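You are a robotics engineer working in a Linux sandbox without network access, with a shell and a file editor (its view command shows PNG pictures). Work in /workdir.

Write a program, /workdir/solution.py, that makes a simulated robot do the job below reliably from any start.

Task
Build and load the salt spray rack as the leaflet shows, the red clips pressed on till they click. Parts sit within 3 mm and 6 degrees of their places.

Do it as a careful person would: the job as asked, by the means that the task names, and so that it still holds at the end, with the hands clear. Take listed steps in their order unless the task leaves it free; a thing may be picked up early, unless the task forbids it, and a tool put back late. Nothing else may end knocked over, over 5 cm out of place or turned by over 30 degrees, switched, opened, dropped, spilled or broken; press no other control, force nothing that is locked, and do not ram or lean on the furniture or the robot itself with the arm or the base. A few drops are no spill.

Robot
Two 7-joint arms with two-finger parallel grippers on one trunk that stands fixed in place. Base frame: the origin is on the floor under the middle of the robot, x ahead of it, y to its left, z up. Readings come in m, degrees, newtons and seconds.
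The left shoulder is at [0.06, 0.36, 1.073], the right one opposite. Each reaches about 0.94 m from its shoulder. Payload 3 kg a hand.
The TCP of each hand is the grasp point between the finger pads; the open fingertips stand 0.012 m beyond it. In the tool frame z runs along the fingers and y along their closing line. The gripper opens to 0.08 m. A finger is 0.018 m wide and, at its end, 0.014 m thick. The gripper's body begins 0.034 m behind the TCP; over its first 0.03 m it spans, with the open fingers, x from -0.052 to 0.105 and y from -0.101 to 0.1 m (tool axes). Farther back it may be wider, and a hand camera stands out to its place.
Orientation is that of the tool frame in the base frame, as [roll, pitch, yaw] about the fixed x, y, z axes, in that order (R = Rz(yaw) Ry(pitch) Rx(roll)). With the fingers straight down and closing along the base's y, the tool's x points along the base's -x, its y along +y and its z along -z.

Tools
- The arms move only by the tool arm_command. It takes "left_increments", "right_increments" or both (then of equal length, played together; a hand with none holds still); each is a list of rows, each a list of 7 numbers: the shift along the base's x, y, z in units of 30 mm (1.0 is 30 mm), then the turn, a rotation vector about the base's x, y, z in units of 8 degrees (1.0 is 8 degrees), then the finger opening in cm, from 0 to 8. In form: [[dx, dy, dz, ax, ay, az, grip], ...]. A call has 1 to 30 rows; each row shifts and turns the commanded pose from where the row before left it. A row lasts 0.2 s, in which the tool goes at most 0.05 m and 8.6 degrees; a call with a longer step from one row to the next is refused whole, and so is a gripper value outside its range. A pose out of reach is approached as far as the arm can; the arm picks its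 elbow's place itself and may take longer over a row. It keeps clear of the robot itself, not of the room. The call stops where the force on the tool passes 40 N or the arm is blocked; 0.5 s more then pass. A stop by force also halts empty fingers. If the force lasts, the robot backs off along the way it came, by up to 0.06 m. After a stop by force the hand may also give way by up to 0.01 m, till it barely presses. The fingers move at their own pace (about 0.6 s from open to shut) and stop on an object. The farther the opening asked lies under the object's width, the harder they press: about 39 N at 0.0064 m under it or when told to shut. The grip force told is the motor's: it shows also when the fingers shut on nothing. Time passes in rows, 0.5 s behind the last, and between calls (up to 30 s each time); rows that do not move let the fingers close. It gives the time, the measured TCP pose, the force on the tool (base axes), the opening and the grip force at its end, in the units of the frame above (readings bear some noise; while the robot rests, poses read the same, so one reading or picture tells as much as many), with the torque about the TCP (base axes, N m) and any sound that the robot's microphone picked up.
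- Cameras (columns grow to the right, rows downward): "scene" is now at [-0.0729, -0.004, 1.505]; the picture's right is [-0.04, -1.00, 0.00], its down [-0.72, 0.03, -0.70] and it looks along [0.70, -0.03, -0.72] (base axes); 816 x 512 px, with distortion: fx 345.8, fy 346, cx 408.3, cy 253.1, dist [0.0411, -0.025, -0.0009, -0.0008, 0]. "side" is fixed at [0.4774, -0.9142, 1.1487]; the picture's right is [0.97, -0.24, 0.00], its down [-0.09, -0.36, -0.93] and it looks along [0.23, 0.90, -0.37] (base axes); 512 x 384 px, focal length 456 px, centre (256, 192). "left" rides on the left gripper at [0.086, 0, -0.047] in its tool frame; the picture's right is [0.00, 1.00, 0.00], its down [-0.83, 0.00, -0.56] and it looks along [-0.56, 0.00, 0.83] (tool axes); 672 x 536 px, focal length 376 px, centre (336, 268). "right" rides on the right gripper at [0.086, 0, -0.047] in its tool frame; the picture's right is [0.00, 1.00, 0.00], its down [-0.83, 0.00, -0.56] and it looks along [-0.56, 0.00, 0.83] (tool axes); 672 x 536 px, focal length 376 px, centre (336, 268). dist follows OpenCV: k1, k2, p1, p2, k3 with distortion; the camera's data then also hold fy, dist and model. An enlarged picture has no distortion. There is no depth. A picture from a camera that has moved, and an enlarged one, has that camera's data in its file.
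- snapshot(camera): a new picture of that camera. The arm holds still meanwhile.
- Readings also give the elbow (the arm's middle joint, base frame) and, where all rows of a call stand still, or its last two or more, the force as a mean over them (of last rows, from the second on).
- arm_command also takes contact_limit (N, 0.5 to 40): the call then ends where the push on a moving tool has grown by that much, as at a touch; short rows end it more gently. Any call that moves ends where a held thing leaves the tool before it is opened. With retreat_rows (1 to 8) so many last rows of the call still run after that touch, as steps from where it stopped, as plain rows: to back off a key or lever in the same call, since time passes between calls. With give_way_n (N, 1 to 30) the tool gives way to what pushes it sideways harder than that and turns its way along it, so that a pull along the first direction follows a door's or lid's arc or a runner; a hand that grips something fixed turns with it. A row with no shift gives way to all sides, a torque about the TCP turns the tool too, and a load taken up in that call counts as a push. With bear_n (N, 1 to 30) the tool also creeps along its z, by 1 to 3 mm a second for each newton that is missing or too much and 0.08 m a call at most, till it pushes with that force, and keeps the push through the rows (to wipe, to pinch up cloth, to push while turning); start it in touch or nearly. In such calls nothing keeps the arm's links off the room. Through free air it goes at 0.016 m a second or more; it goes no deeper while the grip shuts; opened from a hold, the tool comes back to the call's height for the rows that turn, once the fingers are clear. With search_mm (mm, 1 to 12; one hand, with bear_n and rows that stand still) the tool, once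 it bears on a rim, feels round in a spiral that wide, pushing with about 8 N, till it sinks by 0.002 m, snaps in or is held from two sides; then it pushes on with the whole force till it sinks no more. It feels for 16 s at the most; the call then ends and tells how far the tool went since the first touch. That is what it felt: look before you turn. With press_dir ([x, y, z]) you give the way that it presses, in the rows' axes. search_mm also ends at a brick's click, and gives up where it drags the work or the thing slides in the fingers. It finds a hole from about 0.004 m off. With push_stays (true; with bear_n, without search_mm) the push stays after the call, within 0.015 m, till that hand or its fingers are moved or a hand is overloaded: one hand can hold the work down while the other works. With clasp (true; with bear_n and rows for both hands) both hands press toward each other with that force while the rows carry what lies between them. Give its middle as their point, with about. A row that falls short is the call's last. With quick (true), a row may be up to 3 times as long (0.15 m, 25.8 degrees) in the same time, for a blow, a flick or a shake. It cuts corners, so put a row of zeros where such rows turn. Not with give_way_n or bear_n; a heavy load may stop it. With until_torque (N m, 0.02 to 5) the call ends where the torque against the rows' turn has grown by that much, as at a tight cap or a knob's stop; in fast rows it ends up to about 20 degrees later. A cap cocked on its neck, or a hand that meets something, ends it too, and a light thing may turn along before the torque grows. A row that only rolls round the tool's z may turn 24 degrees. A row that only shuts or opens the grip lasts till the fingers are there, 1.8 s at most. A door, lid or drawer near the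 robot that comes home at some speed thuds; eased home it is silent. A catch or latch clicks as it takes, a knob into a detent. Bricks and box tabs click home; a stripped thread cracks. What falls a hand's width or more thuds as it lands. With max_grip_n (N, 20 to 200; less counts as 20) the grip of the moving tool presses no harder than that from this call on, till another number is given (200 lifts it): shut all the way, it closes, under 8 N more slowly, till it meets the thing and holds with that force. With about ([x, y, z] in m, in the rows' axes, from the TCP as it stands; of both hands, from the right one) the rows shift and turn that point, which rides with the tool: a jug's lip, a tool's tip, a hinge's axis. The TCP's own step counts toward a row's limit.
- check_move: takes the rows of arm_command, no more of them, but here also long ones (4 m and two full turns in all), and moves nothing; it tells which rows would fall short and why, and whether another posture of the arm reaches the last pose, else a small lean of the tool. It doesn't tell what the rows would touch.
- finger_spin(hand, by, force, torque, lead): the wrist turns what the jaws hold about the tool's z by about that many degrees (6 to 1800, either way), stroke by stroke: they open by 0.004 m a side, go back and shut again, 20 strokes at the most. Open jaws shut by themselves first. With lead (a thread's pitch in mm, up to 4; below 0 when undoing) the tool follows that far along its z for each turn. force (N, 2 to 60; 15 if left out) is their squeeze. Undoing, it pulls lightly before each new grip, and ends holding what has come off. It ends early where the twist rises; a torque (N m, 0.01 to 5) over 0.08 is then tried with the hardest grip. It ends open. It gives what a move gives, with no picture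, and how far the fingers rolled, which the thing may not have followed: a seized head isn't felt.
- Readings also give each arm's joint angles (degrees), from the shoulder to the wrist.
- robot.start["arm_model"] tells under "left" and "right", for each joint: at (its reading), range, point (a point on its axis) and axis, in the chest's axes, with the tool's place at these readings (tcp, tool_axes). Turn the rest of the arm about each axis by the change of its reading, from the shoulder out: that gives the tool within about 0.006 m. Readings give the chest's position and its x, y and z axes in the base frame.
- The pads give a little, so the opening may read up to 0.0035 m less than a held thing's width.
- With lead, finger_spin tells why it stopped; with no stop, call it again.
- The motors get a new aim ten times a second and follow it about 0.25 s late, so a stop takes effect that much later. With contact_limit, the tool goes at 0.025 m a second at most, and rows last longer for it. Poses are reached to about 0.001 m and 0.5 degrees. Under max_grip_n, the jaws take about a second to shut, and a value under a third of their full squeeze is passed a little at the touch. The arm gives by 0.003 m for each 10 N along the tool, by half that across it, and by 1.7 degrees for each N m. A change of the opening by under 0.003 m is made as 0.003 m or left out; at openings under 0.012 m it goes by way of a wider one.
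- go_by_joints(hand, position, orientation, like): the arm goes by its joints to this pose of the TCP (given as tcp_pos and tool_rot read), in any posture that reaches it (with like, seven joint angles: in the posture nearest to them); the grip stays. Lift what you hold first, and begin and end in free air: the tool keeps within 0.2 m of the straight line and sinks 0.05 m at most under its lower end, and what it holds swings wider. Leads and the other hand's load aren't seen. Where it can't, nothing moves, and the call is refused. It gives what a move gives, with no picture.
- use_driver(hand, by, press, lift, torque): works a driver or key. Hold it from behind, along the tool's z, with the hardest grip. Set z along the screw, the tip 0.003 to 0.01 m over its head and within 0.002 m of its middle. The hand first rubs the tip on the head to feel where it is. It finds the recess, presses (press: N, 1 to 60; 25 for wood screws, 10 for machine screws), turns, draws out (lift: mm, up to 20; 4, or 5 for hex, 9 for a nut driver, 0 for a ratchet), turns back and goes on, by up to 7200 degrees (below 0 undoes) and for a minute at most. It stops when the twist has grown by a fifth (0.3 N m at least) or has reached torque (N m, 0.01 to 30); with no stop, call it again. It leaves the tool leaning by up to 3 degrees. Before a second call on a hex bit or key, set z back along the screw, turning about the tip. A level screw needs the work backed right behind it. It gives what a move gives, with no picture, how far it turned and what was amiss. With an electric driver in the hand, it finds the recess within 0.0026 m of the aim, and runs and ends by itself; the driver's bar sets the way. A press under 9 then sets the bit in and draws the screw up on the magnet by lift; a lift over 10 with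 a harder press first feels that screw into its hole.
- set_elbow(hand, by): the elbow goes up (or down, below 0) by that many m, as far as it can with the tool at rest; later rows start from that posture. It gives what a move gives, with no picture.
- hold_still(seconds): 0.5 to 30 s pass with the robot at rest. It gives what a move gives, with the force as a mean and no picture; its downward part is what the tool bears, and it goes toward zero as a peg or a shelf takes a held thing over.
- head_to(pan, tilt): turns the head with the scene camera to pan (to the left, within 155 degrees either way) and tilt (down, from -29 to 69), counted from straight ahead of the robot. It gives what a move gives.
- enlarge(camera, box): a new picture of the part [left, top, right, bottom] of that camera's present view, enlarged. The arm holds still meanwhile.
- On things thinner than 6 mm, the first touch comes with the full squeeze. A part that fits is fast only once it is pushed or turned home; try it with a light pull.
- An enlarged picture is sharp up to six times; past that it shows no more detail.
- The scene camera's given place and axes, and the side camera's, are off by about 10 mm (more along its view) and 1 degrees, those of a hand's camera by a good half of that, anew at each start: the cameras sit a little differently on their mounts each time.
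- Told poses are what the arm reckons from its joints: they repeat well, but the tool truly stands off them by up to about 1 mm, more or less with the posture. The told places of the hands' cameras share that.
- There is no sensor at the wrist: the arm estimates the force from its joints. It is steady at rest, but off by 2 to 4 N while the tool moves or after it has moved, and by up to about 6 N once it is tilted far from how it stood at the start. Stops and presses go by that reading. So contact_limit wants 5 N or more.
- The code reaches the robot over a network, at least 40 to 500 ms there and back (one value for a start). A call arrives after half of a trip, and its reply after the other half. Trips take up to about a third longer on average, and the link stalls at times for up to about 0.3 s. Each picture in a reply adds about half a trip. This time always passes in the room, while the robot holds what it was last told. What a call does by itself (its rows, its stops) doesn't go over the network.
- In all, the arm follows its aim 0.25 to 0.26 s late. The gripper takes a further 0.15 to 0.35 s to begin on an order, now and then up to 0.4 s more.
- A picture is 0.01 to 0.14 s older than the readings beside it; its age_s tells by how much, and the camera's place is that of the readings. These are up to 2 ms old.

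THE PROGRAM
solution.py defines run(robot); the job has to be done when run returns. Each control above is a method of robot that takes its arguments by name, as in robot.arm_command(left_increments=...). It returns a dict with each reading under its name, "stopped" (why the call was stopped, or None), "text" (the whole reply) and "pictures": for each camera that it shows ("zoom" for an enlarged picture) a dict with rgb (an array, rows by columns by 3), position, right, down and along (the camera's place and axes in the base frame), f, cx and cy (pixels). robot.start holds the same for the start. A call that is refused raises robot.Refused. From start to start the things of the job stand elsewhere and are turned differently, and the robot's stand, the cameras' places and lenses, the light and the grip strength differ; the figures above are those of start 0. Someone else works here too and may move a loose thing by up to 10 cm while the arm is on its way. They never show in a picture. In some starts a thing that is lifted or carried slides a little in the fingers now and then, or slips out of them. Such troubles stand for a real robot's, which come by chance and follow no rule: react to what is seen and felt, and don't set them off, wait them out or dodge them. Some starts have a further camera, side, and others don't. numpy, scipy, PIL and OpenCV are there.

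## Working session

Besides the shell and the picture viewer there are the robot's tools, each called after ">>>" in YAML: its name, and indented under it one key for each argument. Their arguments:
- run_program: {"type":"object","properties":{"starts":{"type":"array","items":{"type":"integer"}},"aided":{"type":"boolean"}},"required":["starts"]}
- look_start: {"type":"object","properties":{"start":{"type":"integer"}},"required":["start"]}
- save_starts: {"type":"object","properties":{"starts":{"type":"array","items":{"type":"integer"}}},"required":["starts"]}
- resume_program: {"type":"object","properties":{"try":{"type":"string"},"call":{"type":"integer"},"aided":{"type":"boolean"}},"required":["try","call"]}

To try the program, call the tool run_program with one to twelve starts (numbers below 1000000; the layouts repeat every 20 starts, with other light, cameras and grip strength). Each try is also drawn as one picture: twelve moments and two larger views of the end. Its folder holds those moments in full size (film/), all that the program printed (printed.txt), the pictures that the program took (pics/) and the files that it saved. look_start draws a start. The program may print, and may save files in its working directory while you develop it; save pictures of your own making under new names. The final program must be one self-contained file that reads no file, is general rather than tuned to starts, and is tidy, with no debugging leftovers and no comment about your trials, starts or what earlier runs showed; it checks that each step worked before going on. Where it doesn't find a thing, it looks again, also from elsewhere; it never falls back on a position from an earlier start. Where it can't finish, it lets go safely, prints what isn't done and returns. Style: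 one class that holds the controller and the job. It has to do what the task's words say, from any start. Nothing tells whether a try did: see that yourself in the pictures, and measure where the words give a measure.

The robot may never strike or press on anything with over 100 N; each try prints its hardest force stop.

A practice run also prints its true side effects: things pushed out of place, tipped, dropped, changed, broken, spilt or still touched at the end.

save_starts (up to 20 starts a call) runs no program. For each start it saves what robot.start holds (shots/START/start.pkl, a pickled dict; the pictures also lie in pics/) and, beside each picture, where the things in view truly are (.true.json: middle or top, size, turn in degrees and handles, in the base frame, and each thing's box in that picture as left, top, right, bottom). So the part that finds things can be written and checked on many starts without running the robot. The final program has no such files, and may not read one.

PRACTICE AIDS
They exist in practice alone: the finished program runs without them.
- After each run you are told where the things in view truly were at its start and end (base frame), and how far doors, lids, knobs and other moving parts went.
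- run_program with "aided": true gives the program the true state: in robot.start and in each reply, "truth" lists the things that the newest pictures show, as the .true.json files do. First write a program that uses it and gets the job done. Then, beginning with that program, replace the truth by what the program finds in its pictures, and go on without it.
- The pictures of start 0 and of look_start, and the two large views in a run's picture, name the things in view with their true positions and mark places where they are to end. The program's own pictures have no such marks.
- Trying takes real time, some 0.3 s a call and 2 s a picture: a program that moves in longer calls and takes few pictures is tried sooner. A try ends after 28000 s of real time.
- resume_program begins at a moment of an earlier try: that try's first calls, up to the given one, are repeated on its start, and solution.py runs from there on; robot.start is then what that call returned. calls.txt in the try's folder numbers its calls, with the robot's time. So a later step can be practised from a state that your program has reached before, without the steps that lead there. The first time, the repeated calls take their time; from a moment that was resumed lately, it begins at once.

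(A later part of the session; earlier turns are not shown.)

```bash
cd /workdir && cat src/f_search.py src/g_kinds.py src/h_plan.py
```

```text
# ---------------------------------------------------------------------------------------------
# Searching pictures for a thing whose pose is not known
# ---------------------------------------------------------------------------------------------

# Hue and its leeway in degrees, then the ranges of strength and of lightness against the grey base.
COLOURS = dict(red=(-8, 25, (0.3, 9), (-9, 9)), orange=(-48, 17, (0.6, 9), (-9, 9)),
               yellow=(-80, 13, (0.45, 9), (-9, 9)), wood=(-56, 22, (0.2, 0.6), (-9, 9)),
               blue=(128, 40, (0.15, 9), (-9, 9)), green=(-148, 35, (0.18, 9), (-9, 9)),
               grey=(0, 999, (-1, 0.17), (-0.6, 9)), white=(0, 999, (-1, 0.19), (0.2, 9)),
               black=(0, 999, (-1, 0.33), (-9, -0.5)), cream=(-45, 35, (0.02, 0.22), (-0.5, 9)),
               mirror=(-56, 130, (-1, 0.6), (-1.1, 9)))
LEVEL = np.array([1, 1, 0, 0, 0, 1])


def tint(view, colour):
    """How well each pixel of a view shows a colour, from 0 to 1."""
    r, g, b = (np.log(view.rgb + 12) - np.log(view.lens.grey + 12).astype(np.float32)).transpose(2, 0, 1)
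    hue, leeway, strength, lightness = COLOURS[colour]
    off = np.abs((np.arctan2(b - g, r - g) / DEG - hue + 180) % 360 - 180)
    s, light = np.hypot(r - g, b - g), np.maximum(np.maximum(r, g), b)
    margins = (leeway - off) / 8, (s - strength[0]) / 0.08, (strength[1] - s) / 0.08, \
        (light - lightness[0]) / 0.2, (lightness[1] - light) / 0.2
    return np.clip(np.min(margins, 0) + 0.5, 0, 1).astype(np.float32)


def cover(view, things, grow):
    """The pixels in which a view shows some things, grown by a few."""
    mask = np.zeros(view.rgb.shape[:2], np.uint8)
    for thing in things:
        for piece in thing.shape.pieces:
            pixels = project(view, carry(thing.pose, piece.faces.reshape(-1, 3)))[0]
            cv2.fillConvexPoly(mask, cv2.convexHull(np.rint(pixels).astype(np.int32)), 1)
    return cv2.dilate(mask, np.ones((2 * grow + 1,) * 2, np.uint8))


def without(view, things):
    """A view with the edges of some known things wiped out."""
    mask = np.zeros(view.rgb.shape[:2], np.uint8)
    for thing in things:
        seen = seen_edges(view, thing.shape, thing.pose, [t for t in things if t is not thing])
        half = seen.normal[:, ::-1] * (1, -1) * (thing.shape.step / 2 * seen.scale)[:, None]
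        cv2.polylines(mask, np.rint(np.stack([seen.pixels - half, seen.pixels + half], 1)).astype(np.int32), False, 1, 4)
    return Record(**{**vars(view), "slant": view.slant * (1 - mask)[..., None]})


def clues(view, colour, known, blur):
    """What a view shows beside some known things: a colour, the run of its edges, their nearness."""
    lines = view.slant / (norm(view.slant)[..., None] + (2.5 * view.faint) ** 2)
    near = cv2.dilate(norm(lines), np.ones((8 * blur + 3,) * 2, np.uint8))
    layers = np.dstack([tint(view, colour), 1.6 * blur * cv2.GaussianBlur(lines, (0, 0), 1.5 * blur), near])
    free = 1 - (cover(view, view.fingers, 10) | cover(view, known, 1)).astype(np.float32)
    return Record(view=view, layers=layers * free[..., None], free=free)


def likeness(evidence, form, poses):
    """How well each of many poses of a shape agrees with the views in its colour and in its edges."""
    edges = form.edges
    some = np.random.default_rng(0).permutation(len(edges.at))[:260]
    at, along, n1, n2, sharp = (a[some] for a in (edges.at, edges.along, edges.n1, edges.n2, edges.sharp))
    points, ahead, skin = carry(poses, at), carry(poses, at + 0.1 * MM * along), carry(poses, form.skin[:40])
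    sums = np.zeros((4, len(poses)))
    for clue in evidence:
        pixels = project(clue.view, skin)[0]
        sums[:2] += pick(clue.layers, pixels)[..., 0].sum(1), pick(clue.free, pixels).sum(1)
        eye = carry(inverse(poses), clue.view.camera[:3, 3])
        c1, c2 = eye @ n1.T - (at * n1).sum(1), eye @ n2.T - (at * n2).sum(1)
        shown = np.nonzero((c1 * c2 < 0) | sharp & (np.minimum(c1, c2) > 0))
        pixels = project(clue.view, points[shown])[0]
        dx, dy = unit(project(clue.view, ahead[shown])[0] - pixels).T
        weight, seen = np.where(c1[shown] * c2[shown] < 0, 1, 0.4), pick(clue.layers, pixels)
        agree = np.minimum(seen[:, 1] * (dy * dy - dx * dx) - seen[:, 2] * 2 * dx * dy, 1.2)
        sums[2:] += [np.bincount(shown[0], weight * a, len(poses)) for a in (agree, pick(clue.free, pixels))]
    return sums[0] / (sums[1] + 20), sums[2] / (sums[3] + 20)


def heat_map(evidence, grid):
    """How well the views agree on the colour, with edges near, at the points of a grid."""
    votes, voters = 0, 0
    for clue in evidence:
        pixels = project(clue.view, grid)[0]
        votes += pick(clue.layers[..., 0] * clue.layers[..., 3], pixels)
        voters += pick(clue.free, pixels)
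    return ndimage.gaussian_filter((votes / (voters + 0.7)) ** 4, 0.7)


def best_guess(evidence, kind, spot, bench, random):
    """The likeliest pose of a kind of thing that takes in a spot, bred from random ones."""
    form, count = kind.shape, 1200
    free = LEVEL if kind.fixture else np.ones(6)
    size, middle = norm(form.high - form.low), (form.high + form.low) / 2
    flips = pose(middle) @ (turn(Z, [90, 180, 270]) if kind.fixture else turn(np.eye(3), 180)) @ pose(-middle)
    lean = random.normal(0, 20, count) * (random.random(count) < 0.3) * free[3]
    poses = turn(Z, random.uniform(0, 360, count)) @ turn(X, lean) @ turn(Z, random.uniform(0, 360, count)) \
        @ kind.rests[random.integers(len(kind.rests), size=count)]
    inside = form.skin[random.integers(len(form.skin), size=count)]
    poses = pose(spot + random.normal(0, 3 * MM, (count, 3))) @ poses @ pose(-inside)
    height = lowest(form, poses) - bench
    poses[:, 2, 3] += np.clip(height, 0, 0.1 * free[2]) * (random.random(count) < 0.7) - height
    for spread in (0.12, 0.08, 0.06, 0.04, 0.03, 0.02, 0.01):
        best = poses[np.argsort(-np.add(*likeness(evidence, form, poses)))[:20]]
        steps = random.normal(0, spread, (200, 6)) * free * np.r_[0.3 * (form.high - form.low) + 0.3 * size, 2, 2, 2]
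        steps *= random.random((200, 6)) < 0.45
        moves = pose(middle + steps[:, :3], Rotation.from_rotvec(steps[:, 3:]).as_matrix()) @ pose(-middle)
        poses = np.concatenate([best, np.repeat(best, 10, 0) @ moves, *(best[:6, None] @ flips)])
        poses[:, 2, 3] += np.maximum(0, bench - lowest(form, poses))
    return poses[np.add(*likeness(evidence, form, poses)).argmax()]


def standing_guesses(evidence, form, grid):
    """The likeliest of the places of a grid for a round thing that stands upright."""
    heat = sum(heat_map(evidence, grid + share * form.high[2] * Z) for share in (0.5, 0.95))
    spots = grid.reshape(-1, 3)[np.argsort(-heat.ravel())[:1500]]
    scores = np.add(*likeness(evidence, form, pose(spots)))
    for _ in range(4):
        best = spots[scores.argmax()]
        scores[norm(spots - best) < 0.015] = -1
        yield pose(best)


def levelled(kind, where):
    """A part's pose, tipped into the nearest of the ways it can lie, on the same ground."""
    ups = (kind.rests[:, None] @ kind.twins)[..., 2, :3].reshape(-1, 3) @ where[:3, :3].T
    up, middle = ups[ups[:, 2].argmax()], carry(where, (kind.shape.low + kind.shape.high) / 2)
    tipped = pose(middle) @ turn(unit(np.cross(up, Z)), np.arccos(min(up[2], 1)) / DEG) @ pose(-middle) @ where
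    return pose(Z * (lowest(kind.shape, where) - lowest(kind.shape, tipped))) @ tipped


def polish(views, kind, guess, others):
    """Fits a part from a guess, and from the poses that it is easily mistaken for. Returns the
    best pose and its support."""
    first = fit(views, kind.shape, guess, 3 * MM, others)
    starts = [levelled(kind, first[0]), *(first[0] @ other for other in kind.lookalikes)]
    fits = [first] + [fit(views, kind.shape, s, 3 * MM, others) for s in starts if norm(between(s, first[0])) > 0.004]
    return max(fits, key=lambda f: f[1] + 0.02 * f[0][2, 2])


# ---------------------------------------------------------------------------------------------
# Kinds of things: how they look, how they can lie, how they can be held, and where they belong
# ---------------------------------------------------------------------------------------------

PAD = pose(3 * MM * Z)
UPRIGHT = np.eye(4)[None]


def pinches(closing, toward, width, spots, leans, cost=0):
    """Grips that close along one axis of a part and come from another, leaning by some degrees.
    The pads' foremost corner gets to one of the spots. Each is a tool pose, a width and a cost."""
    square = pose(axes=np.array([np.cross(closing, toward), closing, toward]).T)
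    return [(pose((np.array(spot) - toward * 9 * (np.cos(lean * DEG) + abs(np.sin(lean * DEG)))) * MM)
             @ square @ turn(Y, lean) @ inverse(PAD), width * MM, cost) for spot in spots for lean in leans]


def half_turns(height):
    return np.r_[UPRIGHT, at_mm(0, 0, height / 2) @ turn(np.eye(3), 180) @ at_mm(0, 0, -height / 2)]


def fixture(name, form, colour, sure, blocks_view=True):
    """A thing that stays where it is. sure: the likeness from which on a find is not in doubt."""
    return Record(name=name, shape=form, colour=colour, count=1, rests=UPRIGHT, fixture=True, sure=sure,
                  blocks_view=blocks_view)


def part(name, form, colour, count, twins, grips, rests, depth, drop=1.5, gives=(), lookalikes=()):
    """twins: the turns that leave it looking the same. rests: the ways it can lie, each with the
    cost of putting it down so. depth: how far it goes into its seat. drop: how far it may slide
    down there by itself. gives: turns by which a grip may be askew, as the part yields to it."""
    tools, widths, costs = map(np.array, zip(*grips))
    return Record(name=name, shape=form, colour=colour, count=count, fixture=False, blocks_view=True,
                  twins=twins, grips=Record(tools=tools, widths=widths, costs=costs),
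                  rests=np.array([r for r, _ in rests]), rest_costs=[c for _, c in rests],
                  depth=depth * MM, drop=drop * MM, gives=np.array([np.zeros(3), *gives]), lookalikes=lookalikes)


def bolt(finish, colour):
    on_shank = [grip for a in range(0, 60, 10) for grip in pinches(
        turn(Z, a)[:3, 1], -Z, 11.8, [(0, 0, 19)], [*range(-85, -20, 10), *range(25, 90, 10)], 2)]
    return part(finish + " bolt", BOLT, colour, 2, turn(Z, np.arange(0, 360, 60)),
                pinches(Y, -Z, 18, [(0, 0, 42)], range(-50, 51, 5)) + on_shank,
                [(np.eye(4), 3), (turn(X, 86), 3), (np.eye(4), np.inf), (turn(X, 180), np.inf)], 45, drop=30)


TENS = range(-60, 61, 10)
TWOFOLD, ROUND = turn(Z, [0, 180]), turn(Z, np.arange(0, 360, 15))

RACK_BASE = fixture("base", BASE, "grey", 1, blocks_view=False)
BOARDS = [fixture("specimen board", SPECIMEN_BOARD, "wood", 1.33, blocks_view=False),
          fixture("frame board", FRAME_BOARD, "wood", 1.13, blocks_view=False)]
CLUTTER = [fixture("leaflet", LEAFLET, "cream", 1.26), fixture("tub", TUB, "cream", 1.03),
           fixture("rag", RAG, "yellow", 0.9)]

CHEEKS = part("cheek", CHEEK, "blue", 2, TWOFOLD,
              pinches(Y, -Z, 8, [(0, 0, 46)], TENS) + pinches(Y, -Z, 8, [(-30, 0, 40), (30, 0, 40)], TENS, 1),
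              [(np.eye(4), 3), (turn(X, 90), np.inf)], 17, lookalikes=[at_mm(0, 0, 6), at_mm(0, 0, -6)])
BARS = part("bar", BAR, "white", 2, half_turns(12),
            [grip for y in (0, -25, 25, -45, 45, -62, 62)
             for grip in pinches(X, -Z, 26, [(0, y, 1.5)], TENS, (y / 45) ** 2)],
            [(np.eye(4), 0), (turn(Y, 90), np.inf)], 12, drop=4,
            gives=[Y * a for a in (-4, 4, -8, 8, -12, 12, -17, 17)] + [Z * a for a in (-15, 15, -30, 30, -45, 45)],
            lookalikes=[at_mm(0, y, 0) for y in (-20, -10, 10, 20)])
CLIPS = part("clip", CLIP, "red", 2, TWOFOLD,
             pinches(Y, -Z, 15.6, [(0, 0, 4)], range(-60, 61, 5)) + pinches(Y, Z, 15.6, [(0, 0, 18.3)], TENS)
             + pinches(Y, -Z, 15.6, [(-27, 0, 10.5), (27, 0, 10.5)], TENS, 3)
             + pinches(Y, Z, 15.6, [(-27, 0, 18.3), (27, 0, 18.3)], TENS)
             + [grip for closing in (Z, -Z)
                for grip in pinches(closing, Y, 10.6, [(-27, 6.3, 14.5), (27, 6.3, 14.5)], TENS)],
             [(np.eye(4), 1), (turn(X, 90), 0), (turn(X, 180), 0), (turn(Y, 90), 2)], 9.2)
ZINC, YELLOW, BLACK = bolt("zinc", "grey"), bolt("yellow", "yellow"), bolt("black", "black")
PANELS = part("panel", PANEL, "mirror", 1, half_turns(70), pinches(Y, -Z, 50, [(0, 0, 47)], TENS),
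              [(np.eye(4), np.inf), (turn(Y, 90), np.inf)], 20.5)
COLLECTORS = part("collector", COLLECTOR, "cream", 1, ROUND, pinches(Y, -Z, 32, [(0, 0, 37)], range(-90, 91, 10)),
                  [(np.eye(4), 0), (turn(X, 90), 4)], 15, lookalikes=[half_turns(60)[1]])
FUNNELS = part("funnel", FUNNEL, "orange", 1, ROUND, pinches(Y, -Z, 56, [(0, 0, 47)], range(-80, 81, 10)),
               [(np.eye(4), 4), (turn(X, 67), 2), (turn(X, 180), np.inf)], 34.7)
PARTS = [CHEEKS, BARS, CLIPS, FUNNELS, PANELS, COLLECTORS, YELLOW, BLACK, ZINC]

# The leaflet's steps: for each, the kinds of part and their seats on the base.
BAR_SEATS = [at_mm(28 + x, 0, PLATE + 63) for x in (NOTCH, -NOTCH)]
STEPS = [[(CHEEKS, seat) for seat in CHEEK_SEATS[::-1]],
         [(BARS, seat) for seat in BAR_SEATS],
         [(CLIPS, seat @ at_mm(0, 0, 75 - 9.2)) for seat in CHEEK_SEATS[::-1]],
         [(kind, seat @ at_mm(0, y * HOLE_PITCH, 12 - 45))
          for seat in BAR_SEATS for kind, y in ((ZINC, 1), (YELLOW, 0), (BLACK, -1))],
         [(PANELS, PANEL_SEAT)],
         [(COLLECTORS, COLLECTOR_SEAT)],
         [(FUNNELS, COLLECTOR_SEAT @ at_mm(0, 0, 60 - 34.7))]]

# Where the boards keep their parts.
HOMES = [(CHEEKS, FRAME_BOARD, at_mm(-65, y, 8)) for y in (20, 85)] + [(PANELS, SPECIMEN_BOARD, at_mm(35, -68, 8))]


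# ---------------------------------------------------------------------------------------------
# Planning: which hand and which grip take a part from where it lies to its seat
# ---------------------------------------------------------------------------------------------

FINGER_GAP = 4 * MM
REGRIP_COST = 6


def make_room(things, bench):
    heights = height_map(things, bench)
    return Record(tight=widened(heights, 2), loose=widened(heights, 7), wide=widened(heights, 22))


def ways(kind, grips):
    """Every way to put a hand on a part for some grips, as arrays by twin, give and grip."""
    pads = pose((grips.tools @ PAD)[:, :3, 3])
    askew = pads @ turn(kind.gives, 1)[:, None] @ inverse(pads) @ grips.tools
    _, roll, yaw = np.abs(kind.gives.T[:, :, None]) * DEG
    openings = grips.widths / np.cos(yaw) + 0.025 * np.tan(yaw) + 0.012 * np.sin(roll) + 2 * FINGER_GAP
    costs = grips.costs + (roll / (6 * DEG)) ** 2 + np.where(yaw > 0, 8 + yaw / (5 * DEG), 0)
    tools = kind.twins[:, None, None] @ askew
    return Record(tools=tools, openings=np.broadcast_to(openings, tools.shape[:3]),
                  costs=np.broadcast_to(costs, tools.shape[:3]))


def lift_needed(room, tools, openings):
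    """How much higher the hand has to be to keep clear of things, and to keep well clear."""
    fingers, palm = carry(tools, finger_points(openings)), carry(tools, PALM_POINTS)
    return (np.maximum(1 * MM - headroom(room.tight, fingers), 4 * MM - headroom(room.loose, palm)),
            np.maximum(-headroom(room.loose, fingers), 10 * MM - headroom(room.wide, palm)))


def rate(arm, room, kind, options, places, lift):
    """The cost of each way to hold a part at each of some places (infinite where the hand has no
    room or no reach), and by how much, up to lift, the hand must stay higher for it. The places
    differ only by a shift and a turn about the vertical."""
    shape_ = options.costs.shape
    tools, openings, costs = options.tools.reshape(-1, 4, 4), options.openings.ravel(), options.costs.ravel()
    lean = np.arccos(np.clip(-(places[0] @ tools)[:, 2, 2], -1, 1)) / DEG
    usable = np.flatnonzero((lean < 68) & np.isfinite(costs))
    alone = pose((0.8, 0, 0), places[0][:3, :3])
    own = make_room([Record(shape=kind.shape, pose=alone)], -1)
    usable = usable[lift_needed(own, alone @ tools[usable], openings[usable])[0] <= 0]

    place, way = (a.ravel() for a in np.meshgrid(np.arange(len(places)), usable, indexing="ij"))
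    near = norm(carry(places[place] @ tools[way], -0.207 * Z) - arm.points[0]) < 0.81
    place, way = place[near], way[near]
    at = places[place] @ tools[way]
    needed, wanted = lift_needed(room, at, openings[way])
    place, way, at, needed, wanted = (a[needed <= lift] for a in (place, way, at, needed.clip(0), wanted))
    out, lifts = np.full((len(places), len(tools)), np.inf), np.zeros((len(places), len(tools)))
    if len(at):
        joints, strain = solve_arm(arm, pose(np.outer(needed, Z)) @ at)
        spare = headroom(room.wide, wrist_points(arm, joints))
        out[place, way] = costs[way] + strain + (lean[way] / 35) ** 2 + 1.5 * needed / max(lift, MM) \
            + 1.5 * (wanted > needed + 2 * MM) + np.where(spare > 5 * MM, 2 * np.exp(-spare.clip(0) / 0.02), np.inf)
        lifts[place, way] = needed
    return out.reshape(-1, *shape_), lifts.reshape(-1, *shape_)


def only(options, gives):
    """The same ways, with all but some gives ruled out."""
    return Record(tools=options.tools, openings=options.openings, costs=np.where(gives[:, None], options.costs, np.inf))


def rate_taking(arm, room, thing, options):
    """The cost of each way to take a part. One that swings the part round needs room for that."""
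    kind = thing.kind
    costs, lifts = (a[0] for a in rate(arm, room, kind, options, thing.pose[None], 4 * MM))
    for index in zip(*np.nonzero(np.isfinite(costs) & (kind.gives[:, 2] != 0)[:, None])):
        pivot = thing.pose @ kind.twins[index[0]] @ pose((kind.grips.tools[index[2]] @ PAD)[:3, 3])
        swept = pivot @ turn(kind.gives[index[1]], np.linspace(0.25, 1, 4)) @ inverse(pivot) @ thing.pose
        points = carry(swept, kind.shape.skin[:150])
        blocked = ground(room.tight, points) - points[..., 2]
        costs[index] += 60 * (blocked > 1.5 * MM).mean(1).max() + (np.inf if blocked.max() > 12 * MM else 0)
    return costs, lifts


def rate_seating(arm, room, kind, options, seat):
    return (a[0] for a in rate(arm, room, kind, only(options, kind.gives[:, 2] == 0), seat[None], kind.drop))


def rate_parking(arm, room, kind, options, places):
    return rate(arm, room, kind, only(options, ~kind.gives.any(1)), places, 0.5 * MM)[0]


def parking_lots(kind, room, base):
    """Free places on the mat in front of the base to put a part down, in groups that lie alike."""
    form, lots = kind.shape, []
    spots = carry(base, np.array(list(product((-175, -150, -125), range(-140, 141, 35), [0]))) * MM)
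    yaws = np.arange(0, 360, 30)
    for rest, cost in zip(kind.rests, kind.rest_costs):
        lying = rest @ pose(-(form.low + form.high) / 2)
        lying[2, 3] -= carry(lying, form.corners)[:, 2].min()
        alike = (np.abs((lying @ kind.twins)[:, 2, :3] - lying[2, :3]).max(1) < 0.01).sum()
        places = pose(spots)[None] @ turn(Z, yaws[yaws < 360 / alike])[:, None] @ base @ pose(-base[:3, 3] @ base[:3, :3]) @ lying
        points = carry(places, form.corners if len(form.corners) > 40 else form.edges.at)
        free = (ground(room.wide, points).max(-1) < base[2, 3] + MM) \
            & (carry(inverse(base), points)[..., 0].min(-1) > -0.2)
        chosen = [row[ok][np.unique(np.linspace(0, ok.sum() - 1, 4).astype(int))] for row, ok in zip(places, free) if ok.any()]
        if chosen and np.isfinite(cost):
            lots.append(Record(places=np.concatenate(chosen), cost=cost + REGRIP_COST))
    return lots


def by_grip(costs):
    return costs.min((-3, -2))


def plan_move(arms, things, base, thing, seat):
    """The cheapest way to start a part toward its seat, putting it down on the way if need be.
    Without a seat, the cheapest way to put it aside. Returns None if there is none."""
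    kind, options = thing.kind, ways(thing.kind, thing.kind.grips)
    room = make_room([t for t in things if t is not thing], base[2, 3])
    taking = {hand: rate_taking(arms[hand], room, thing, options) for hand in HANDS}
    onward = {hand: np.full(len(kind.grips.costs), np.inf) if seat is None
              else by_grip(next(rate_seating(arms[hand], room, kind, options, seat))) for hand in HANDS}
    lots = []
    if min((by_grip(taking[hand][0]) + onward[hand]).min() for hand in HANDS) > 2 * REGRIP_COST:
        lots = parking_lots(kind, room, base)
        for lot in lots:
            lot.holds = {hand: by_grip(rate_parking(arms[hand], room, kind, options, lot.places)) for hand in HANDS}
        for _ in range(3):
            for lot in lots:
                lot.onward = lot.cost + np.min([(lot.holds[hand] + onward[hand]).min(1) for hand in HANDS], 0) \
                    if seat is not None else np.full(len(lot.places), lot.cost)
            for lot, hand in product(lots, HANDS):
                onward[hand] = np.minimum(onward[hand], (lot.holds[hand] + lot.onward[:, None]).min(0))
    totals = {hand: taking[hand][0] + onward[hand] for hand in HANDS}
    hand = min(HANDS, key=lambda h: totals[h].min())
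    best = np.unravel_index(totals[hand].argmin(), totals[hand].shape)
    if np.isinf(totals[hand][best]):
        return None
    return Record(thing=thing, hand=hand, cost=totals[hand][best], lots=lots, opening=options.openings[best],
                  tool=options.tools[best], lift=taking[hand][1][best], width=kind.grips.widths[best[2]],
                  give=kind.gives[best[1]], twin=kind.twins[best[0]], grip=kind.grips.tools[best[2]])
```

```bash
cd /workdir && cat src/k_robot.py dev/off.py dev/t9.py dev/build.py dev/util.py dev/tail_survey.py
```

```text
# ---------------------------------------------------------------------------------------------
# The controller and the job
# ---------------------------------------------------------------------------------------------

BENCH_HEIGHT = 0.74
WIDE_OPEN = 0.08
SURE, LIKELY = 0.6, 0.45
ROW_UNITS = np.repeat([0.03, 8 * DEG], 3)


class Stuck(Exception):
    """The job cannot go on."""


class RackBuilder:
    def __init__(self, robot):
        self.robot, self.state = robot, robot.start
        chest = pose(self.state["chest position"], np.array(self.state["chest axes"]).T)
        self.arms = {hand: make_arm(self.state["arm_model"][hand], chest) for hand in HANDS}
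        self.cameras = {hand: Record(mount=np.eye(4), grey=np.full(3, 150.0)) for hand in HANDS}
        self.jaws = {hand: WIDE_OPEN for hand in HANDS}
        self.random = np.random.default_rng(0)
        self.things, self.base, self.held, self.working = [], None, None, None
        self.bench = BENCH_HEIGHT

    # -- Readings and motion --------------------------------------------------------------------

    def tool(self, hand):
        axes = Rotation.from_euler("xyz", self.state[hand + "_tool_rot"], degrees=True).as_matrix()
        return pose(self.state[hand + "_tcp_pos"], axes)

    def joints(self, hand):
        return np.array(self.state[hand + "_joint angles"]) * DEG

    def drive(self, hand, tools, **options):
        """Takes a hand through some poses, one a row. Tells whether nothing stopped it."""
        tools = np.array(tools)
        for first in range(0, len(tools), 30):
            chunk = tools[first:first + 30]
            steps = between(np.r_[[self.tool(hand)], chunk[:-1]], chunk) / ROW_UNITS
            steps /= np.maximum(1, np.maximum(norm(steps[:, :3]) / 1.6, norm(steps[:, 3:]) / 1.05))[:, None]
            rows = [[*map(float, step), 100 * float(self.jaws[hand])] for step in steps]
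            self.state = self.robot.arm_command(**{hand + "_increments": rows}, **options)
            if self.state["stopped"]:
                return False
        return True

    def line(self, start, goal, step):
        """Poses along a straight line, a step apart at most."""
        way = between(start, goal)
        count = int(max(norm(way[:3]) / step, norm(way[3:]) / (7.5 * DEG))) + 1
        return [nudged(start, way * (i + 1) / count) for i in range(count)]

    def twist_to(self, hand, tools, joints):
        """The turn about the vertical that gets a hand to some poses within its last joint's range."""
        change = lean_and_twist(tools)[1] - lean_and_twist(self.tool(hand))[1]
        by_joint = self.arms[hand].twist_sign * (joints[..., 6] - self.joints(hand)[6])
        return change + 2 * np.pi * np.round((by_joint - change) / (2 * np.pi))

    def hand_points(self, hand):
        """Points of a hand and of what it holds, in its tool frame."""
        points = np.r_[PALM_POINTS, finger_points(self.state[hand + "_opening"]), finger_points(self.jaws[hand])]
        if self.held and self.held.hand == hand:
            points = np.r_[points, carry(self.held.in_hand, sparse(self.held.thing.shape.edges.at, 8 * MM))]
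        return points

    def obstacles(self):
        return [t for t in self.things if not (self.held and t is self.held.thing)]

    def travel(self, hand, goal):
        """Takes a hand straight up, across over all that stands on the bench, and straight down."""
        self.take_turn(hand)
        arm, start, points = self.arms[hand], self.tool(hand), self.hand_points(hand)
        heights = np.maximum(widened(height_map(self.obstacles(), self.bench), 25), self.bench + 0.06)
        (lean, twist), end_lean = lean_and_twist(start), lean_and_twist(goal)[0]
        change = self.twist_to(hand, goal, solve_arm(arm, goal[None])[0][0])
        shift = goal[:3, 3] - start[:3, 3]
        count = int(max(norm(shift) / 0.03, (abs(change) + norm(end_lean - lean)) / (8 * DEG))) + 2
        t = np.linspace(0, 1, count + 1)[:, None]
        routes = []
        for pull in (0, 0.03, 0.07, 0.12, 0.2):
            at = start[:3, 3] + t * shift
            at += pull * np.sin(np.pi * t) * unit((arm.points[0] - at) * (1, 1, 0))
            route = tool_pose(at, lean + t * (end_lean - lean), twist + t[:, 0] * change)
            floor = at[:, 2] + 0.025 - headroom(heights, carry(route, points))
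            floor = ndimage.maximum_filter1d(np.maximum(floor, at[:, 2]), 3)
            route[:, 2, 3] = (floor - 0.015 * np.abs(np.subtract.outer(*[np.arange(count + 1)] * 2))).max(1)
            routes.append((np.isinf(solve_arm(arm, route[1:-1])[1]).sum(), route))
            if not routes[-1][0]:
                break
        corners = [start, *min(routes, key=lambda r: r[0])[1], goal]
        rows = [p for a, b in zip(corners, corners[1:]) if norm(between(a, b)) > MM for p in self.line(a, b, 0.04)]
        return self.drive(hand, rows + [goal])

    def take_turn(self, hand):
        """Sends the other hand to its side before this one works."""
        if self.working != hand:
            self.working = other = HANDS[hand == "left"]
            self.withdraw(other)
            self.working = hand

    def withdraw(self, hand):
        shoulder = self.arms[hand].points[0]
        rest = pose(shoulder + (0.36, 0.25 * shoulder[1], 0)) @ turn(Z, -60) @ DOWN
        if norm(between(self.tool(hand), rest)[:3]) > 0.02:
            self.travel(hand, rest)

    # -- Looking --------------------------------------------------------------------------------

    def look(self, hand, points=None):
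        """A view through a hand's camera, enlarged on some points if any are given."""
        tool, camera = self.tool(hand), self.cameras[hand]
        if points is None:
            picture = self.robot.snapshot(camera=hand)["pictures"][hand]
        else:
            first = self.robot.start["pictures"][hand]
            size = np.array(first["rgb"].shape[1::-1])
            lens = Record(camera=tool @ CAMERA @ camera.mount, f=first["f"], centre=size / 2)
            pixels = project(lens, points)[0].clip(0, size)
            half = size / 2 * np.clip(((np.ptp(pixels, axis=0) + 50) / size).max(), 0.3, 1)
            middle = np.clip((pixels.min(0) + pixels.max(0)) / 2, half, size - half)
            frame = np.r_[middle - half, middle + half].round().astype(int).tolist()
            picture = self.robot.enlarge(camera=hand, box=frame)["pictures"]["zoom"]
        fingers = [Record(shape=FINGER, pose=tool @ p) for p in finger_poses(self.state[hand + "_opening"])]
        return make_view(picture, fingers, camera.mount, camera.grey)

    def viewpoints(self, hand, aim, distance, count, twist_apart=0):
        """Tool poses that show a point from well spread directions, in a handy order."""
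        around, slope, roll = np.array(list(product(range(0, 360, 30), (8, 22, 36), range(0, 360, 30)))).T
        around = around + self.random.uniform(0, 30)
        eyes = pose(aim) @ turn(Z, around) @ turn(Y, slope) @ turn(Z, roll) @ pose(Z * distance) @ DOWN
        tools = eyes @ inverse(CAMERA)
        joints, cost = solve_arm(self.arms[hand], tools)
        twist = self.twist_to(hand, tools, joints) / DEG
        cost = cost + (norm(lean_and_twist(tools)[0]) / (35 * DEG)) ** 2 + np.abs(twist) / 150
        heights = widened(height_map(self.obstacles(), self.bench + 0.06), 25)
        cost[headroom(heights, carry(tools, self.hand_points(hand))) < 0.02] = np.inf
        chosen = []
        while len(chosen) < count and np.isfinite(cost.min()):
            chosen.append(cost.argmin())
            apart = norm(eyes[:, :3, 2] - eyes[chosen[-1], :3, 2]) / DEG
            cost = cost + 8 * np.exp(-(apart / 28) ** 2) + twist_apart * np.exp(-((twist - twist[chosen[-1]]) / 60) ** 2)
        chosen.sort(key=lambda i: twist[i])
        return tools[chosen[::-1] if chosen and abs(twist[chosen[-1]]) < abs(twist[chosen[0]]) else chosen]

    def look_around(self, hand, aim, distance, count, points=None, twist_apart=0):
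        views = []
        self.jaws[hand] = WIDE_OPEN
        for tool in self.viewpoints(hand, aim, distance, count, twist_apart):
            self.travel(hand, tool)
            views.append(self.look(hand, points))
        return views

    def find_mat(self):
        """Roughly where the green mat lies, from the head's camera."""
        height, width = self.robot.start["pictures"]["scene"]["rgb"].shape[:2]
        for pan in (None, 0, 40, -40):
            if pan is not None:
                self.state = self.robot.head_to(pan=pan, tilt=45)
            picture = self.robot.enlarge(camera="scene", box=[0, 0, width, height])["pictures"]["zoom"]
            view = make_view(picture, grey=np.median(picture["rgb"].reshape(-1, 3), 0))
            pixels = np.argwhere(ndimage.binary_opening(tint(view, "green") > 0.5, iterations=2))[:, ::-1]
            rays = np.c_[(pixels - view.centre) / view.f, np.ones(len(pixels))] @ view.camera[:3, :3].T
            points = view.camera[:3, 3] + rays * (self.bench - view.camera[2, 3]) / rays[:, 2:].clip(max=-0.1)
            if len(points) > 300:
                points = points[norm(points - np.median(points, 0)) < 0.4]
                return np.percentile(points, (1, 99), 0).mean(0)
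        raise Stuck("the mat is not in sight")

    def calibrate(self, hand, aim):
        """Views the base from all round, to learn its pose and how the hand's camera truly sits."""
        camera = self.cameras[hand]
        for _ in range(3):
            views = self.look_around(hand, aim, 0.32, 4, twist_apart=6)
            guess = best_guess([clues(v, "grey", [], 4) for v in views], RACK_BASE, aim, self.bench, self.random)
            mount, where = fit_mount(views, BASE, guess, np.eye(4))
            if support(views, BASE, where) > 0.5:
                plate = carry(where, box((10, 70), 100, (PLATE, PLATE)) * MM)
                camera.mount = mount
                camera.grey = np.median(np.concatenate([pick(v.rgb, project(v, plate)[0]) for v in views]), 0)
                for view in views:
                    view.grey = camera.grey
                return where, views
        raise Stuck("the base is not in sight")

    def view_side(self, hand):
        return self.look_around(hand, carry(self.base.pose, (-0.03, 0.31 if hand == "left" else -0.31, 0)), 0.38, 4)

    def survey(self):
        """Finds the base, calibrates both cameras on it, and finds all that stands around it."""
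        aim, views = self.find_mat(), []
        unseen = [Record(shape=shape([b]), pose=pose(aim)) for b in (box((170, 450), 700, (0, 270)), box(600, 1200, (0, 80)))]
        self.things = list(unseen)
        for hand in HANDS:
            where, near = self.calibrate(hand, aim)
            self.base = Record(kind=RACK_BASE, shape=BASE, pose=where, seat=None)
            aim, self.bench = where[:3, 3], where[2, 3]
            views += near + self.view_side(hand)
        self.things = [self.base]
        for kind in FIXTURES + PARTS:
            self.find(kind, views)
        return views

    def of_kind(self, kind):
        return [t for t in self.things if t.kind is kind]

    def find_fixture(self, kind, views):
        """Searches some views for a board, or for one of the things that stand around."""
        evidence = [clues(v, kind.colour, [t for t in self.things if t.kind.blocks_view], 4) for v in views]
        score, best = 0, None
        for spot in islice(self.hot_spots(evidence, 0.012, 0.1), 9):
            where = best_guess(evidence, kind, spot, self.bench, self.random)
            where = fit(views, kind.shape, where, 8 * MM, slack=LEVEL * 0.03 + 1e-4)[0]
            if (gaps(carry(where, kind.shape.skin), self.things, 0.01) < 5 * MM).mean() < 0.4:
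                score, best = max((score, best), (sum(likeness(evidence, kind.shape, where[None]))[0], where),
                                  key=lambda found: found[0])
            if score > kind.sure:
                break
        if score > 0.75 * kind.sure:
            self.add(kind, best)

    def find_parts(self, kinds, views):
        """Searches some views for the parts of some kinds that are not known yet."""
        views, before = [without(v, self.things) for v in views], len(self.things)
        for kind in kinds:
            doubtful, known = [], len(self.things)
            for score, where in self.candidates(kind, views):
                doubtful.append((score, where))
                if score > SURE:
                    self.add(kind, where)
            for score, where in sorted(doubtful, key=lambda d: -d[0]):
                if score > LIKELY and self.missing(kind) and self.is_free(kind, where):
                    self.add(kind, where)
            views = [without(v, self.things[known:]) for v in views]
        self.sort_finishes([t for t in self.things[before:] if t.shape is BOLT], views)

    def sort_finishes(self, bolts, views):
        """Deals the finishes out among some bolts by their colours."""
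        kinds, shares = [bolt.kind for bolt in bolts], {}
        for kind in {k.name: k for k in kinds}.values():
            evidence = [clues(v, kind.colour, [], 1) for v in views]
            shares[kind.name] = likeness(evidence, BOLT, np.array([b.pose for b in bolts]))[0]
        if bolts:
            for kind, i in zip(kinds, linear_sum_assignment([-shares[k.name] for k in kinds])[1]):
                bolts[i].kind = kind

    def missing(self, kind):
        return kind.count - len(self.of_kind(kind))

    def is_free(self, kind, where):
        """Whether no known part already fills the room that a new one would take."""
        parts = [t for t in self.things if not t.kind.fixture]
        return (gaps(carry(where, kind.shape.skin), parts, 2 * MM) < MM).mean() < 0.3

    def add(self, kind, where):
        self.things.append(Record(kind=kind, shape=kind.shape, pose=where, seat=None))

    def hot_spots(self, evidence, step, apart):
        """Yields the places over the bench where the views agree best on a colour, outside known things."""
        cells = np.moveaxis(np.mgrid[-0.33:0.27:step, -0.66:0.66:step, 0.006:0.1:1.4 * step], 0, -1)
        grid = carry(self.base.pose, cells)
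        heat = heat_map(evidence, grid)
        while heat.max() > 0.002:
            spot = grid.reshape(-1, 3)[heat.argmax()]
            known = gaps(spot, self.things, 0.01) < 3 * MM and step < 0.01
            heat[norm((grid - spot) * (1, 1, known)) < (0.012 if known else apart)] = 0
            if not known:
                yield spot

    def candidates(self, kind, views):
        """Yields scored poses for a missing part: from the boards' places for it, then from the pictures."""
        if not self.missing(kind):
            return
        evidence = [clues(v, kind.colour, [t for t in self.things if t.kind.blocks_view], 1) for v in views]
        guesses = [t.pose @ home for k, board, home in HOMES for t in self.things if k is kind and t.shape is board]
        if len(kind.twins) > 4:
            floor = np.moveaxis(np.mgrid[-0.33:0.27:0.003, -0.66:0.66:0.003, 0:0.009:0.008], 0, -1)
            guesses = standing_guesses(evidence, kind.shape, carry(self.base.pose, floor))
        spots = islice(self.hot_spots(evidence, 0.006, 0.022), 14)
        for spot, guess in chain(((g[:3, 3], g) for g in guesses), ((s, None) for s in spots)):
            near = [c for c in evidence
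                    if in_frame(c.view, project(c.view, spot)[0]) and norm(c.view.camera[:3, 3] - spot) < 0.55]
            if guess is None:
                guess = best_guess(near, kind, spot, self.bench, self.random)
            where, share = polish([c.view for c in near], kind, guess, self.things)
            if self.is_free(kind, where):
                yield share + min(likeness(near, kind.shape, where[None])[0][0] - 0.4, 0), where
            if not self.missing(kind):
                return
import sys, os, pickle, glob, json, time
sys.path.insert(0,'/workdir/dev')
from util import *
S=globals()
exec(build())
class Fake:
    def __init__(s,start): s.start=start
def load(st):
    f=sorted(glob.glob(f'/workdir/runs/00[789]_start{st}/survey.pkl'))[-1]
    d=pickle.load(open(f,'rb'))
    b=RackBuilder(Fake(d['start']))
    for h in HANDS: b.cameras[h]=Record(pose=d['cams'][h]['mount'],grey=d['cams'][h]['grey'])
    views=[]
    for p,h,fs in zip(d['pics'],d['hands'],d['fingers']):
        v=make_view(p,b.cameras[h]); v.fingers=[Record(shape=FINGER,pose=v.told@inverse(CAMERA)@q) for q in finger_poses(0.08)]; v.raw=p['rgb']; v.hand=h; views.append(v)
    b.base=Record(kind=RACK_BASE,shape=BASE,pose=d['base'],seat=None); b.bench=d['base'][2,3]; b.things=[b.base]
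    return b,views
NAMES={'rack cheek':'cheek','hanger bar':'bar','zinc sample bolt':'zinc bolt','passivated sample bolt':'yellow bolt','oxide sample bolt':'black bolt','fog collector':'collector','fog funnel':'funnel','reference panel':'panel','locking clip':'clip','specimen board':'specimen board','frame board':'frame board'}
def truth(st):
    out=[]
    for f in glob.glob(f'/workdir/shots/{st}/pics/*.true.json'):
        for t in json.load(open(f))['things']:
            if not any(o['name']==t['name'] and o['centre']==t['centre'] for o in out): out.append(t)
    return out
def centre(t):
    return carry(t.pose,(t.shape.low+t.shape.high)/2)
def compare(st,things,verbose=True):
    T=[t for t in truth(st) if t['name'] in NAMES]; bad=0; errs=[]
    for t in T:
        mine=[m for m in things if m.kind.name==NAMES[t['name']]]
        if not mine: print('   MISSING',t['name'],t['centre']); bad+=1; continue
        def cen(m):
            c=carry(m.pose,m.shape.corners); return [(c.min(0)+c.max(0))/2, centre(m)]
        m=min(mine,key=lambda m:min(norm(c-t['centre']) for c in cen(m)))
        e=min(((c-t['centre']) for c in cen(m)),key=norm)*1000
        tilt=np.degrees(np.arccos(np.clip(m.pose[2,2],-1,1)))
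        tt=t['tilt']
        dt=min(abs(tilt-tt),abs(180-tilt-tt) if m.kind.name in('bar','panel') else 999)
        errs.append(norm(e))
        if norm(e)>3 or dt>6: print('   OFF',t['name'],t['centre'],np.round(e,1),'tilt %.0f vs %s'%(tilt,tt)); bad+=1
    return bad,errs

def calibrated(st):
    b,views=load(st); pv=[]
    for k,h in enumerate(HANDS):
        vs=views[8*k:8*k+4]
        pv.append(pad_view(views[8*k:8*k+8])); adjust(vs,[Record(shape=BASE,pose=b.base.pose)],(4,3,2,1.3),pv[-1:])
    for v in views: v.camera=v.told@v.lens.pose@v.sway.pose
    return b,views,pv
def restore(b,st):
    kinds={k.name:k for k in BOARDS+CLUTTER+PARTS+[RACK_BASE]}
    b.things=[Record(kind=kinds[n],shape=kinds[n].shape,pose=p,seat=None) for n,p in pickle.load(open(f'/workdir/tmp/things{st}.pkl','rb'))]
    b.base=b.things[0]
from off import *
for st in map(int,sys.argv[1:]):
    b,views,pv=calibrated(st); t0=time.process_time(); log=[]
    orig=b.candidates
    def cand(kind,views):
        for s,w in orig(kind,views):
            log.append((kind.name,s)); yield s,w
    b.candidates=cand
    for kind in BOARDS: b.find_fixture(kind,views)
    adjust(views,b.things,(5,3,2,1.3,1),pv)
    for kind in CLUTTER: b.find_fixture(kind,views)
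    t1=time.process_time()
    b.find_parts(PARTS,views)
    print('start',st,'time %.0f %.0f'%(t1-t0,time.process_time()-t1),'missing',[k.name for k in BOARDS+CLUTTER+PARTS if b.missing(k)])
    last=None; s=''
    for n,x in log: s+=(' | '+n[:6] if n!=last else '')+' %.0f'%(100*x); last=n
    print('  ',s)
    bad,errs=compare(st,b.things); print('   mean err %.1f'%np.mean(errs),flush=True)
    pickle.dump([(t.kind.name,t.pose) for t in b.things],open(f'/workdir/tmp/things{st}.pkl','wb'))
import sys,glob
src=''.join(open(f).read() for f in sorted(glob.glob('/workdir/src/*.py')))
for t in sys.argv[1:]: src+='\n\n'+open(f'/workdir/dev/{t}.py').read()
open('/workdir/solution.py','w').write(src)
import json, cv2, numpy as np, glob, os, sys
def build(names=None):
    src=''.join(open(f).read() for f in sorted(glob.glob('/workdir/src/*.py')) if names is None or os.path.basename(f)[0] in names)
    return src
def loadpic(f):
    j=json.load(open(f[:-4]+'.json')); j['rgb']=cv2.imread(f)[...,::-1].copy(); return j
def draw(S,view,things,scale=1,col=(0,255,0),others=()):
    im=np.clip(view.raw if hasattr(view,'raw') else view.rgb,0,255).astype(np.uint8)[...,::-1].copy()
    im=cv2.resize(im,None,fx=scale,fy=scale,interpolation=cv2.INTER_CUBIC)
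    for form,where in things:
        s=S['seen_edges'](view,form,where,others)
        for p in s.pixels: cv2.circle(im,tuple(np.round(((p+0.5)*scale-0.5)*16).astype(int)),12,col,-1,cv2.LINE_AA,4)
    return im
def ortho(S,view,where,ex,ey,o,w,h,res=0.2,grid=10):
    """rectified picture of a plane of a shape's frame; mm"""
    xs=np.arange(-w/2,w/2,res)+res/2; ys=np.arange(-h/2,h/2,res)+res/2
    P=(np.array(o)+xs[None,:,None]*np.array(ex)+ys[:,None,None]*np.array(ey))/1000
    uv,_=S['project'](view,S['carry'](where,P.reshape(-1,3)))
    im=cv2.remap(np.ascontiguousarray(view.raw),uv.reshape(len(ys),len(xs),2).astype(np.float32),None,cv2.INTER_CUBIC)[...,::-1].copy()
    ov=im.copy(); ox=np.dot(o,ex); oy=np.dot(o,ey); sx=np.sum(ex); sy=np.sum(ey)
    if grid:
      for g in np.arange(-400,401,grid):
        u=int(round((g-ox+w/2)/res-0.5)); v=int(round((g-oy+h/2)/res-0.5))
        cv2.line(ov,(u,0),(u,im.shape[0]),(255,255,0),1); cv2.line(ov,(0,v),(im.shape[1],v),(255,255,0),1)
        cv2.putText(im,'%g'%(g*sx),(u+2,10),0,0.35,(0,0,255),1); cv2.putText(ov,'%g'%(g*sx),(u+2,10),0,0.35,(0,0,255),1)
        cv2.putText(im,'%g'%(g*sy),(0,v-2),0,0.35,(0,0,255),1); cv2.putText(ov,'%g'%(g*sy),(0,v-2),0,0.35,(0,0,255),1)
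    return cv2.addWeighted(im,0.65,ov,0.35,0)
def tile(ims,cols,out,sc=1):
    H=max(i.shape[0] for i in ims); W=max(i.shape[1] for i in ims); T=[]
    for i in ims:
        t=np.zeros((H,W,3),np.uint8); t[:i.shape[0],:i.shape[1]]=i; T.append(t)
    while len(T)%cols: T.append(np.zeros_like(T[0]))
    M=np.vstack([np.hstack(T[i:i+cols]) for i in range(0,len(T),cols)])
    if sc!=1: M=cv2.resize(M,None,fx=sc,fy=sc,interpolation=cv2.INTER_AREA)
    cv2.imwrite(out,M)
def tomo(S,views,where,fn,us,vs,ts,px=None):
    """fn(u,v,t)->points (mm), lines run along t; returns picture of summed edge power and peaks"""
    U,Vv,T=np.meshgrid(us,vs,ts,indexing='xy')
    P=np.stack(fn(U,Vv,T),-1)/1000; P2=np.stack(fn(U,Vv,T+0.01),-1)/1000
    acc=0
    for v in views:
        a,_=S['project'](v,S['carry'](where,P.reshape(-1,3))); b,_=S['project'](v,S['carry'](where,P2.reshape(-1,3)))
        d=S['unit'](b-a); a=a.reshape(-1,len(ts),2); d=d.reshape(-1,len(ts),2)
        s=np.concatenate([S['sample'](v.slant,a[i:i+30000]) for i in range(0,len(a),30000)]); nx,ny=d[...,1],-d[...,0]
        p=np.sqrt(np.maximum(s[...,0]*(nx*nx-ny*ny)+s[...,1]*2*nx*ny,0)).mean(1).reshape(len(vs),len(us))
        from scipy import ndimage as nd
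        acc=acc+np.clip(p/(nd.maximum_filter(p,9)+0.01),0,1)**3
    from scipy import ndimage as nd
    acc=acc/len(views)
    pk=np.argwhere((acc==nd.maximum_filter(acc,7))); pk=sorted(pk,key=lambda q:-acc[tuple(q)])[:14]
    print([(round(us[j],2).item(),round(vs[i],2).item(),round(float(acc[i,j]),2)) for i,j in pk])
    im=cv2.applyColorMap((acc/acc.max()*255).astype(np.uint8)[::-1],cv2.COLORMAP_INFERNO)
    k=px or 500/len(vs); im=cv2.resize(im,None,fx=k,fy=k,interpolation=cv2.INTER_LINEAR)
    for g in range(-200,200,5):
        u=int((g-us[0])/(us[1]-us[0])*k+k/2); w=im.shape[0]-int((g-vs[0])/(vs[1]-vs[0])*k+k/2)
        cv2.putText(im,str(g),(u,12),0,0.4,(255,255,255),1); cv2.line(im,(u,0),(u,20),(255,255,255)); cv2.putText(im,str(g),(0,w-2),0,0.4,(255,255,255),1); cv2.line(im,(0,w),(20,w),(255,255,255))
    return im
import pickle, time
class Dev(RackBuilder):
    def look(self,hand,points=None):
        v=super().look(hand,points); v.hand=hand; return v
    def find(self,*a,**k): pass
def run(robot):
    pics=[]
    snap=robot.snapshot
    class W:
        start=robot.start; Refused=robot.Refused
        def __getattr__(s,n): return getattr(robot,n)
        def snapshot(s,camera):
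            r=snap(camera=camera); pics.append(r['pictures'][camera]); return r
    b=Dev(W()); views=b.survey()
    pickle.dump(dict(pics=pics,hands=[v.hand for v in views],fingers=[[f.pose for f in v.fingers] for v in views],cams={h:vars(c) for h,c in b.cameras.items()},base=b.base.pose,start={k:v for k,v in robot.start.items() if k!='pictures'}),open('survey.pkl','wb'))
    print(len(pics),np.round(b.base.pose[:3,3],4),b.state['time'])
```

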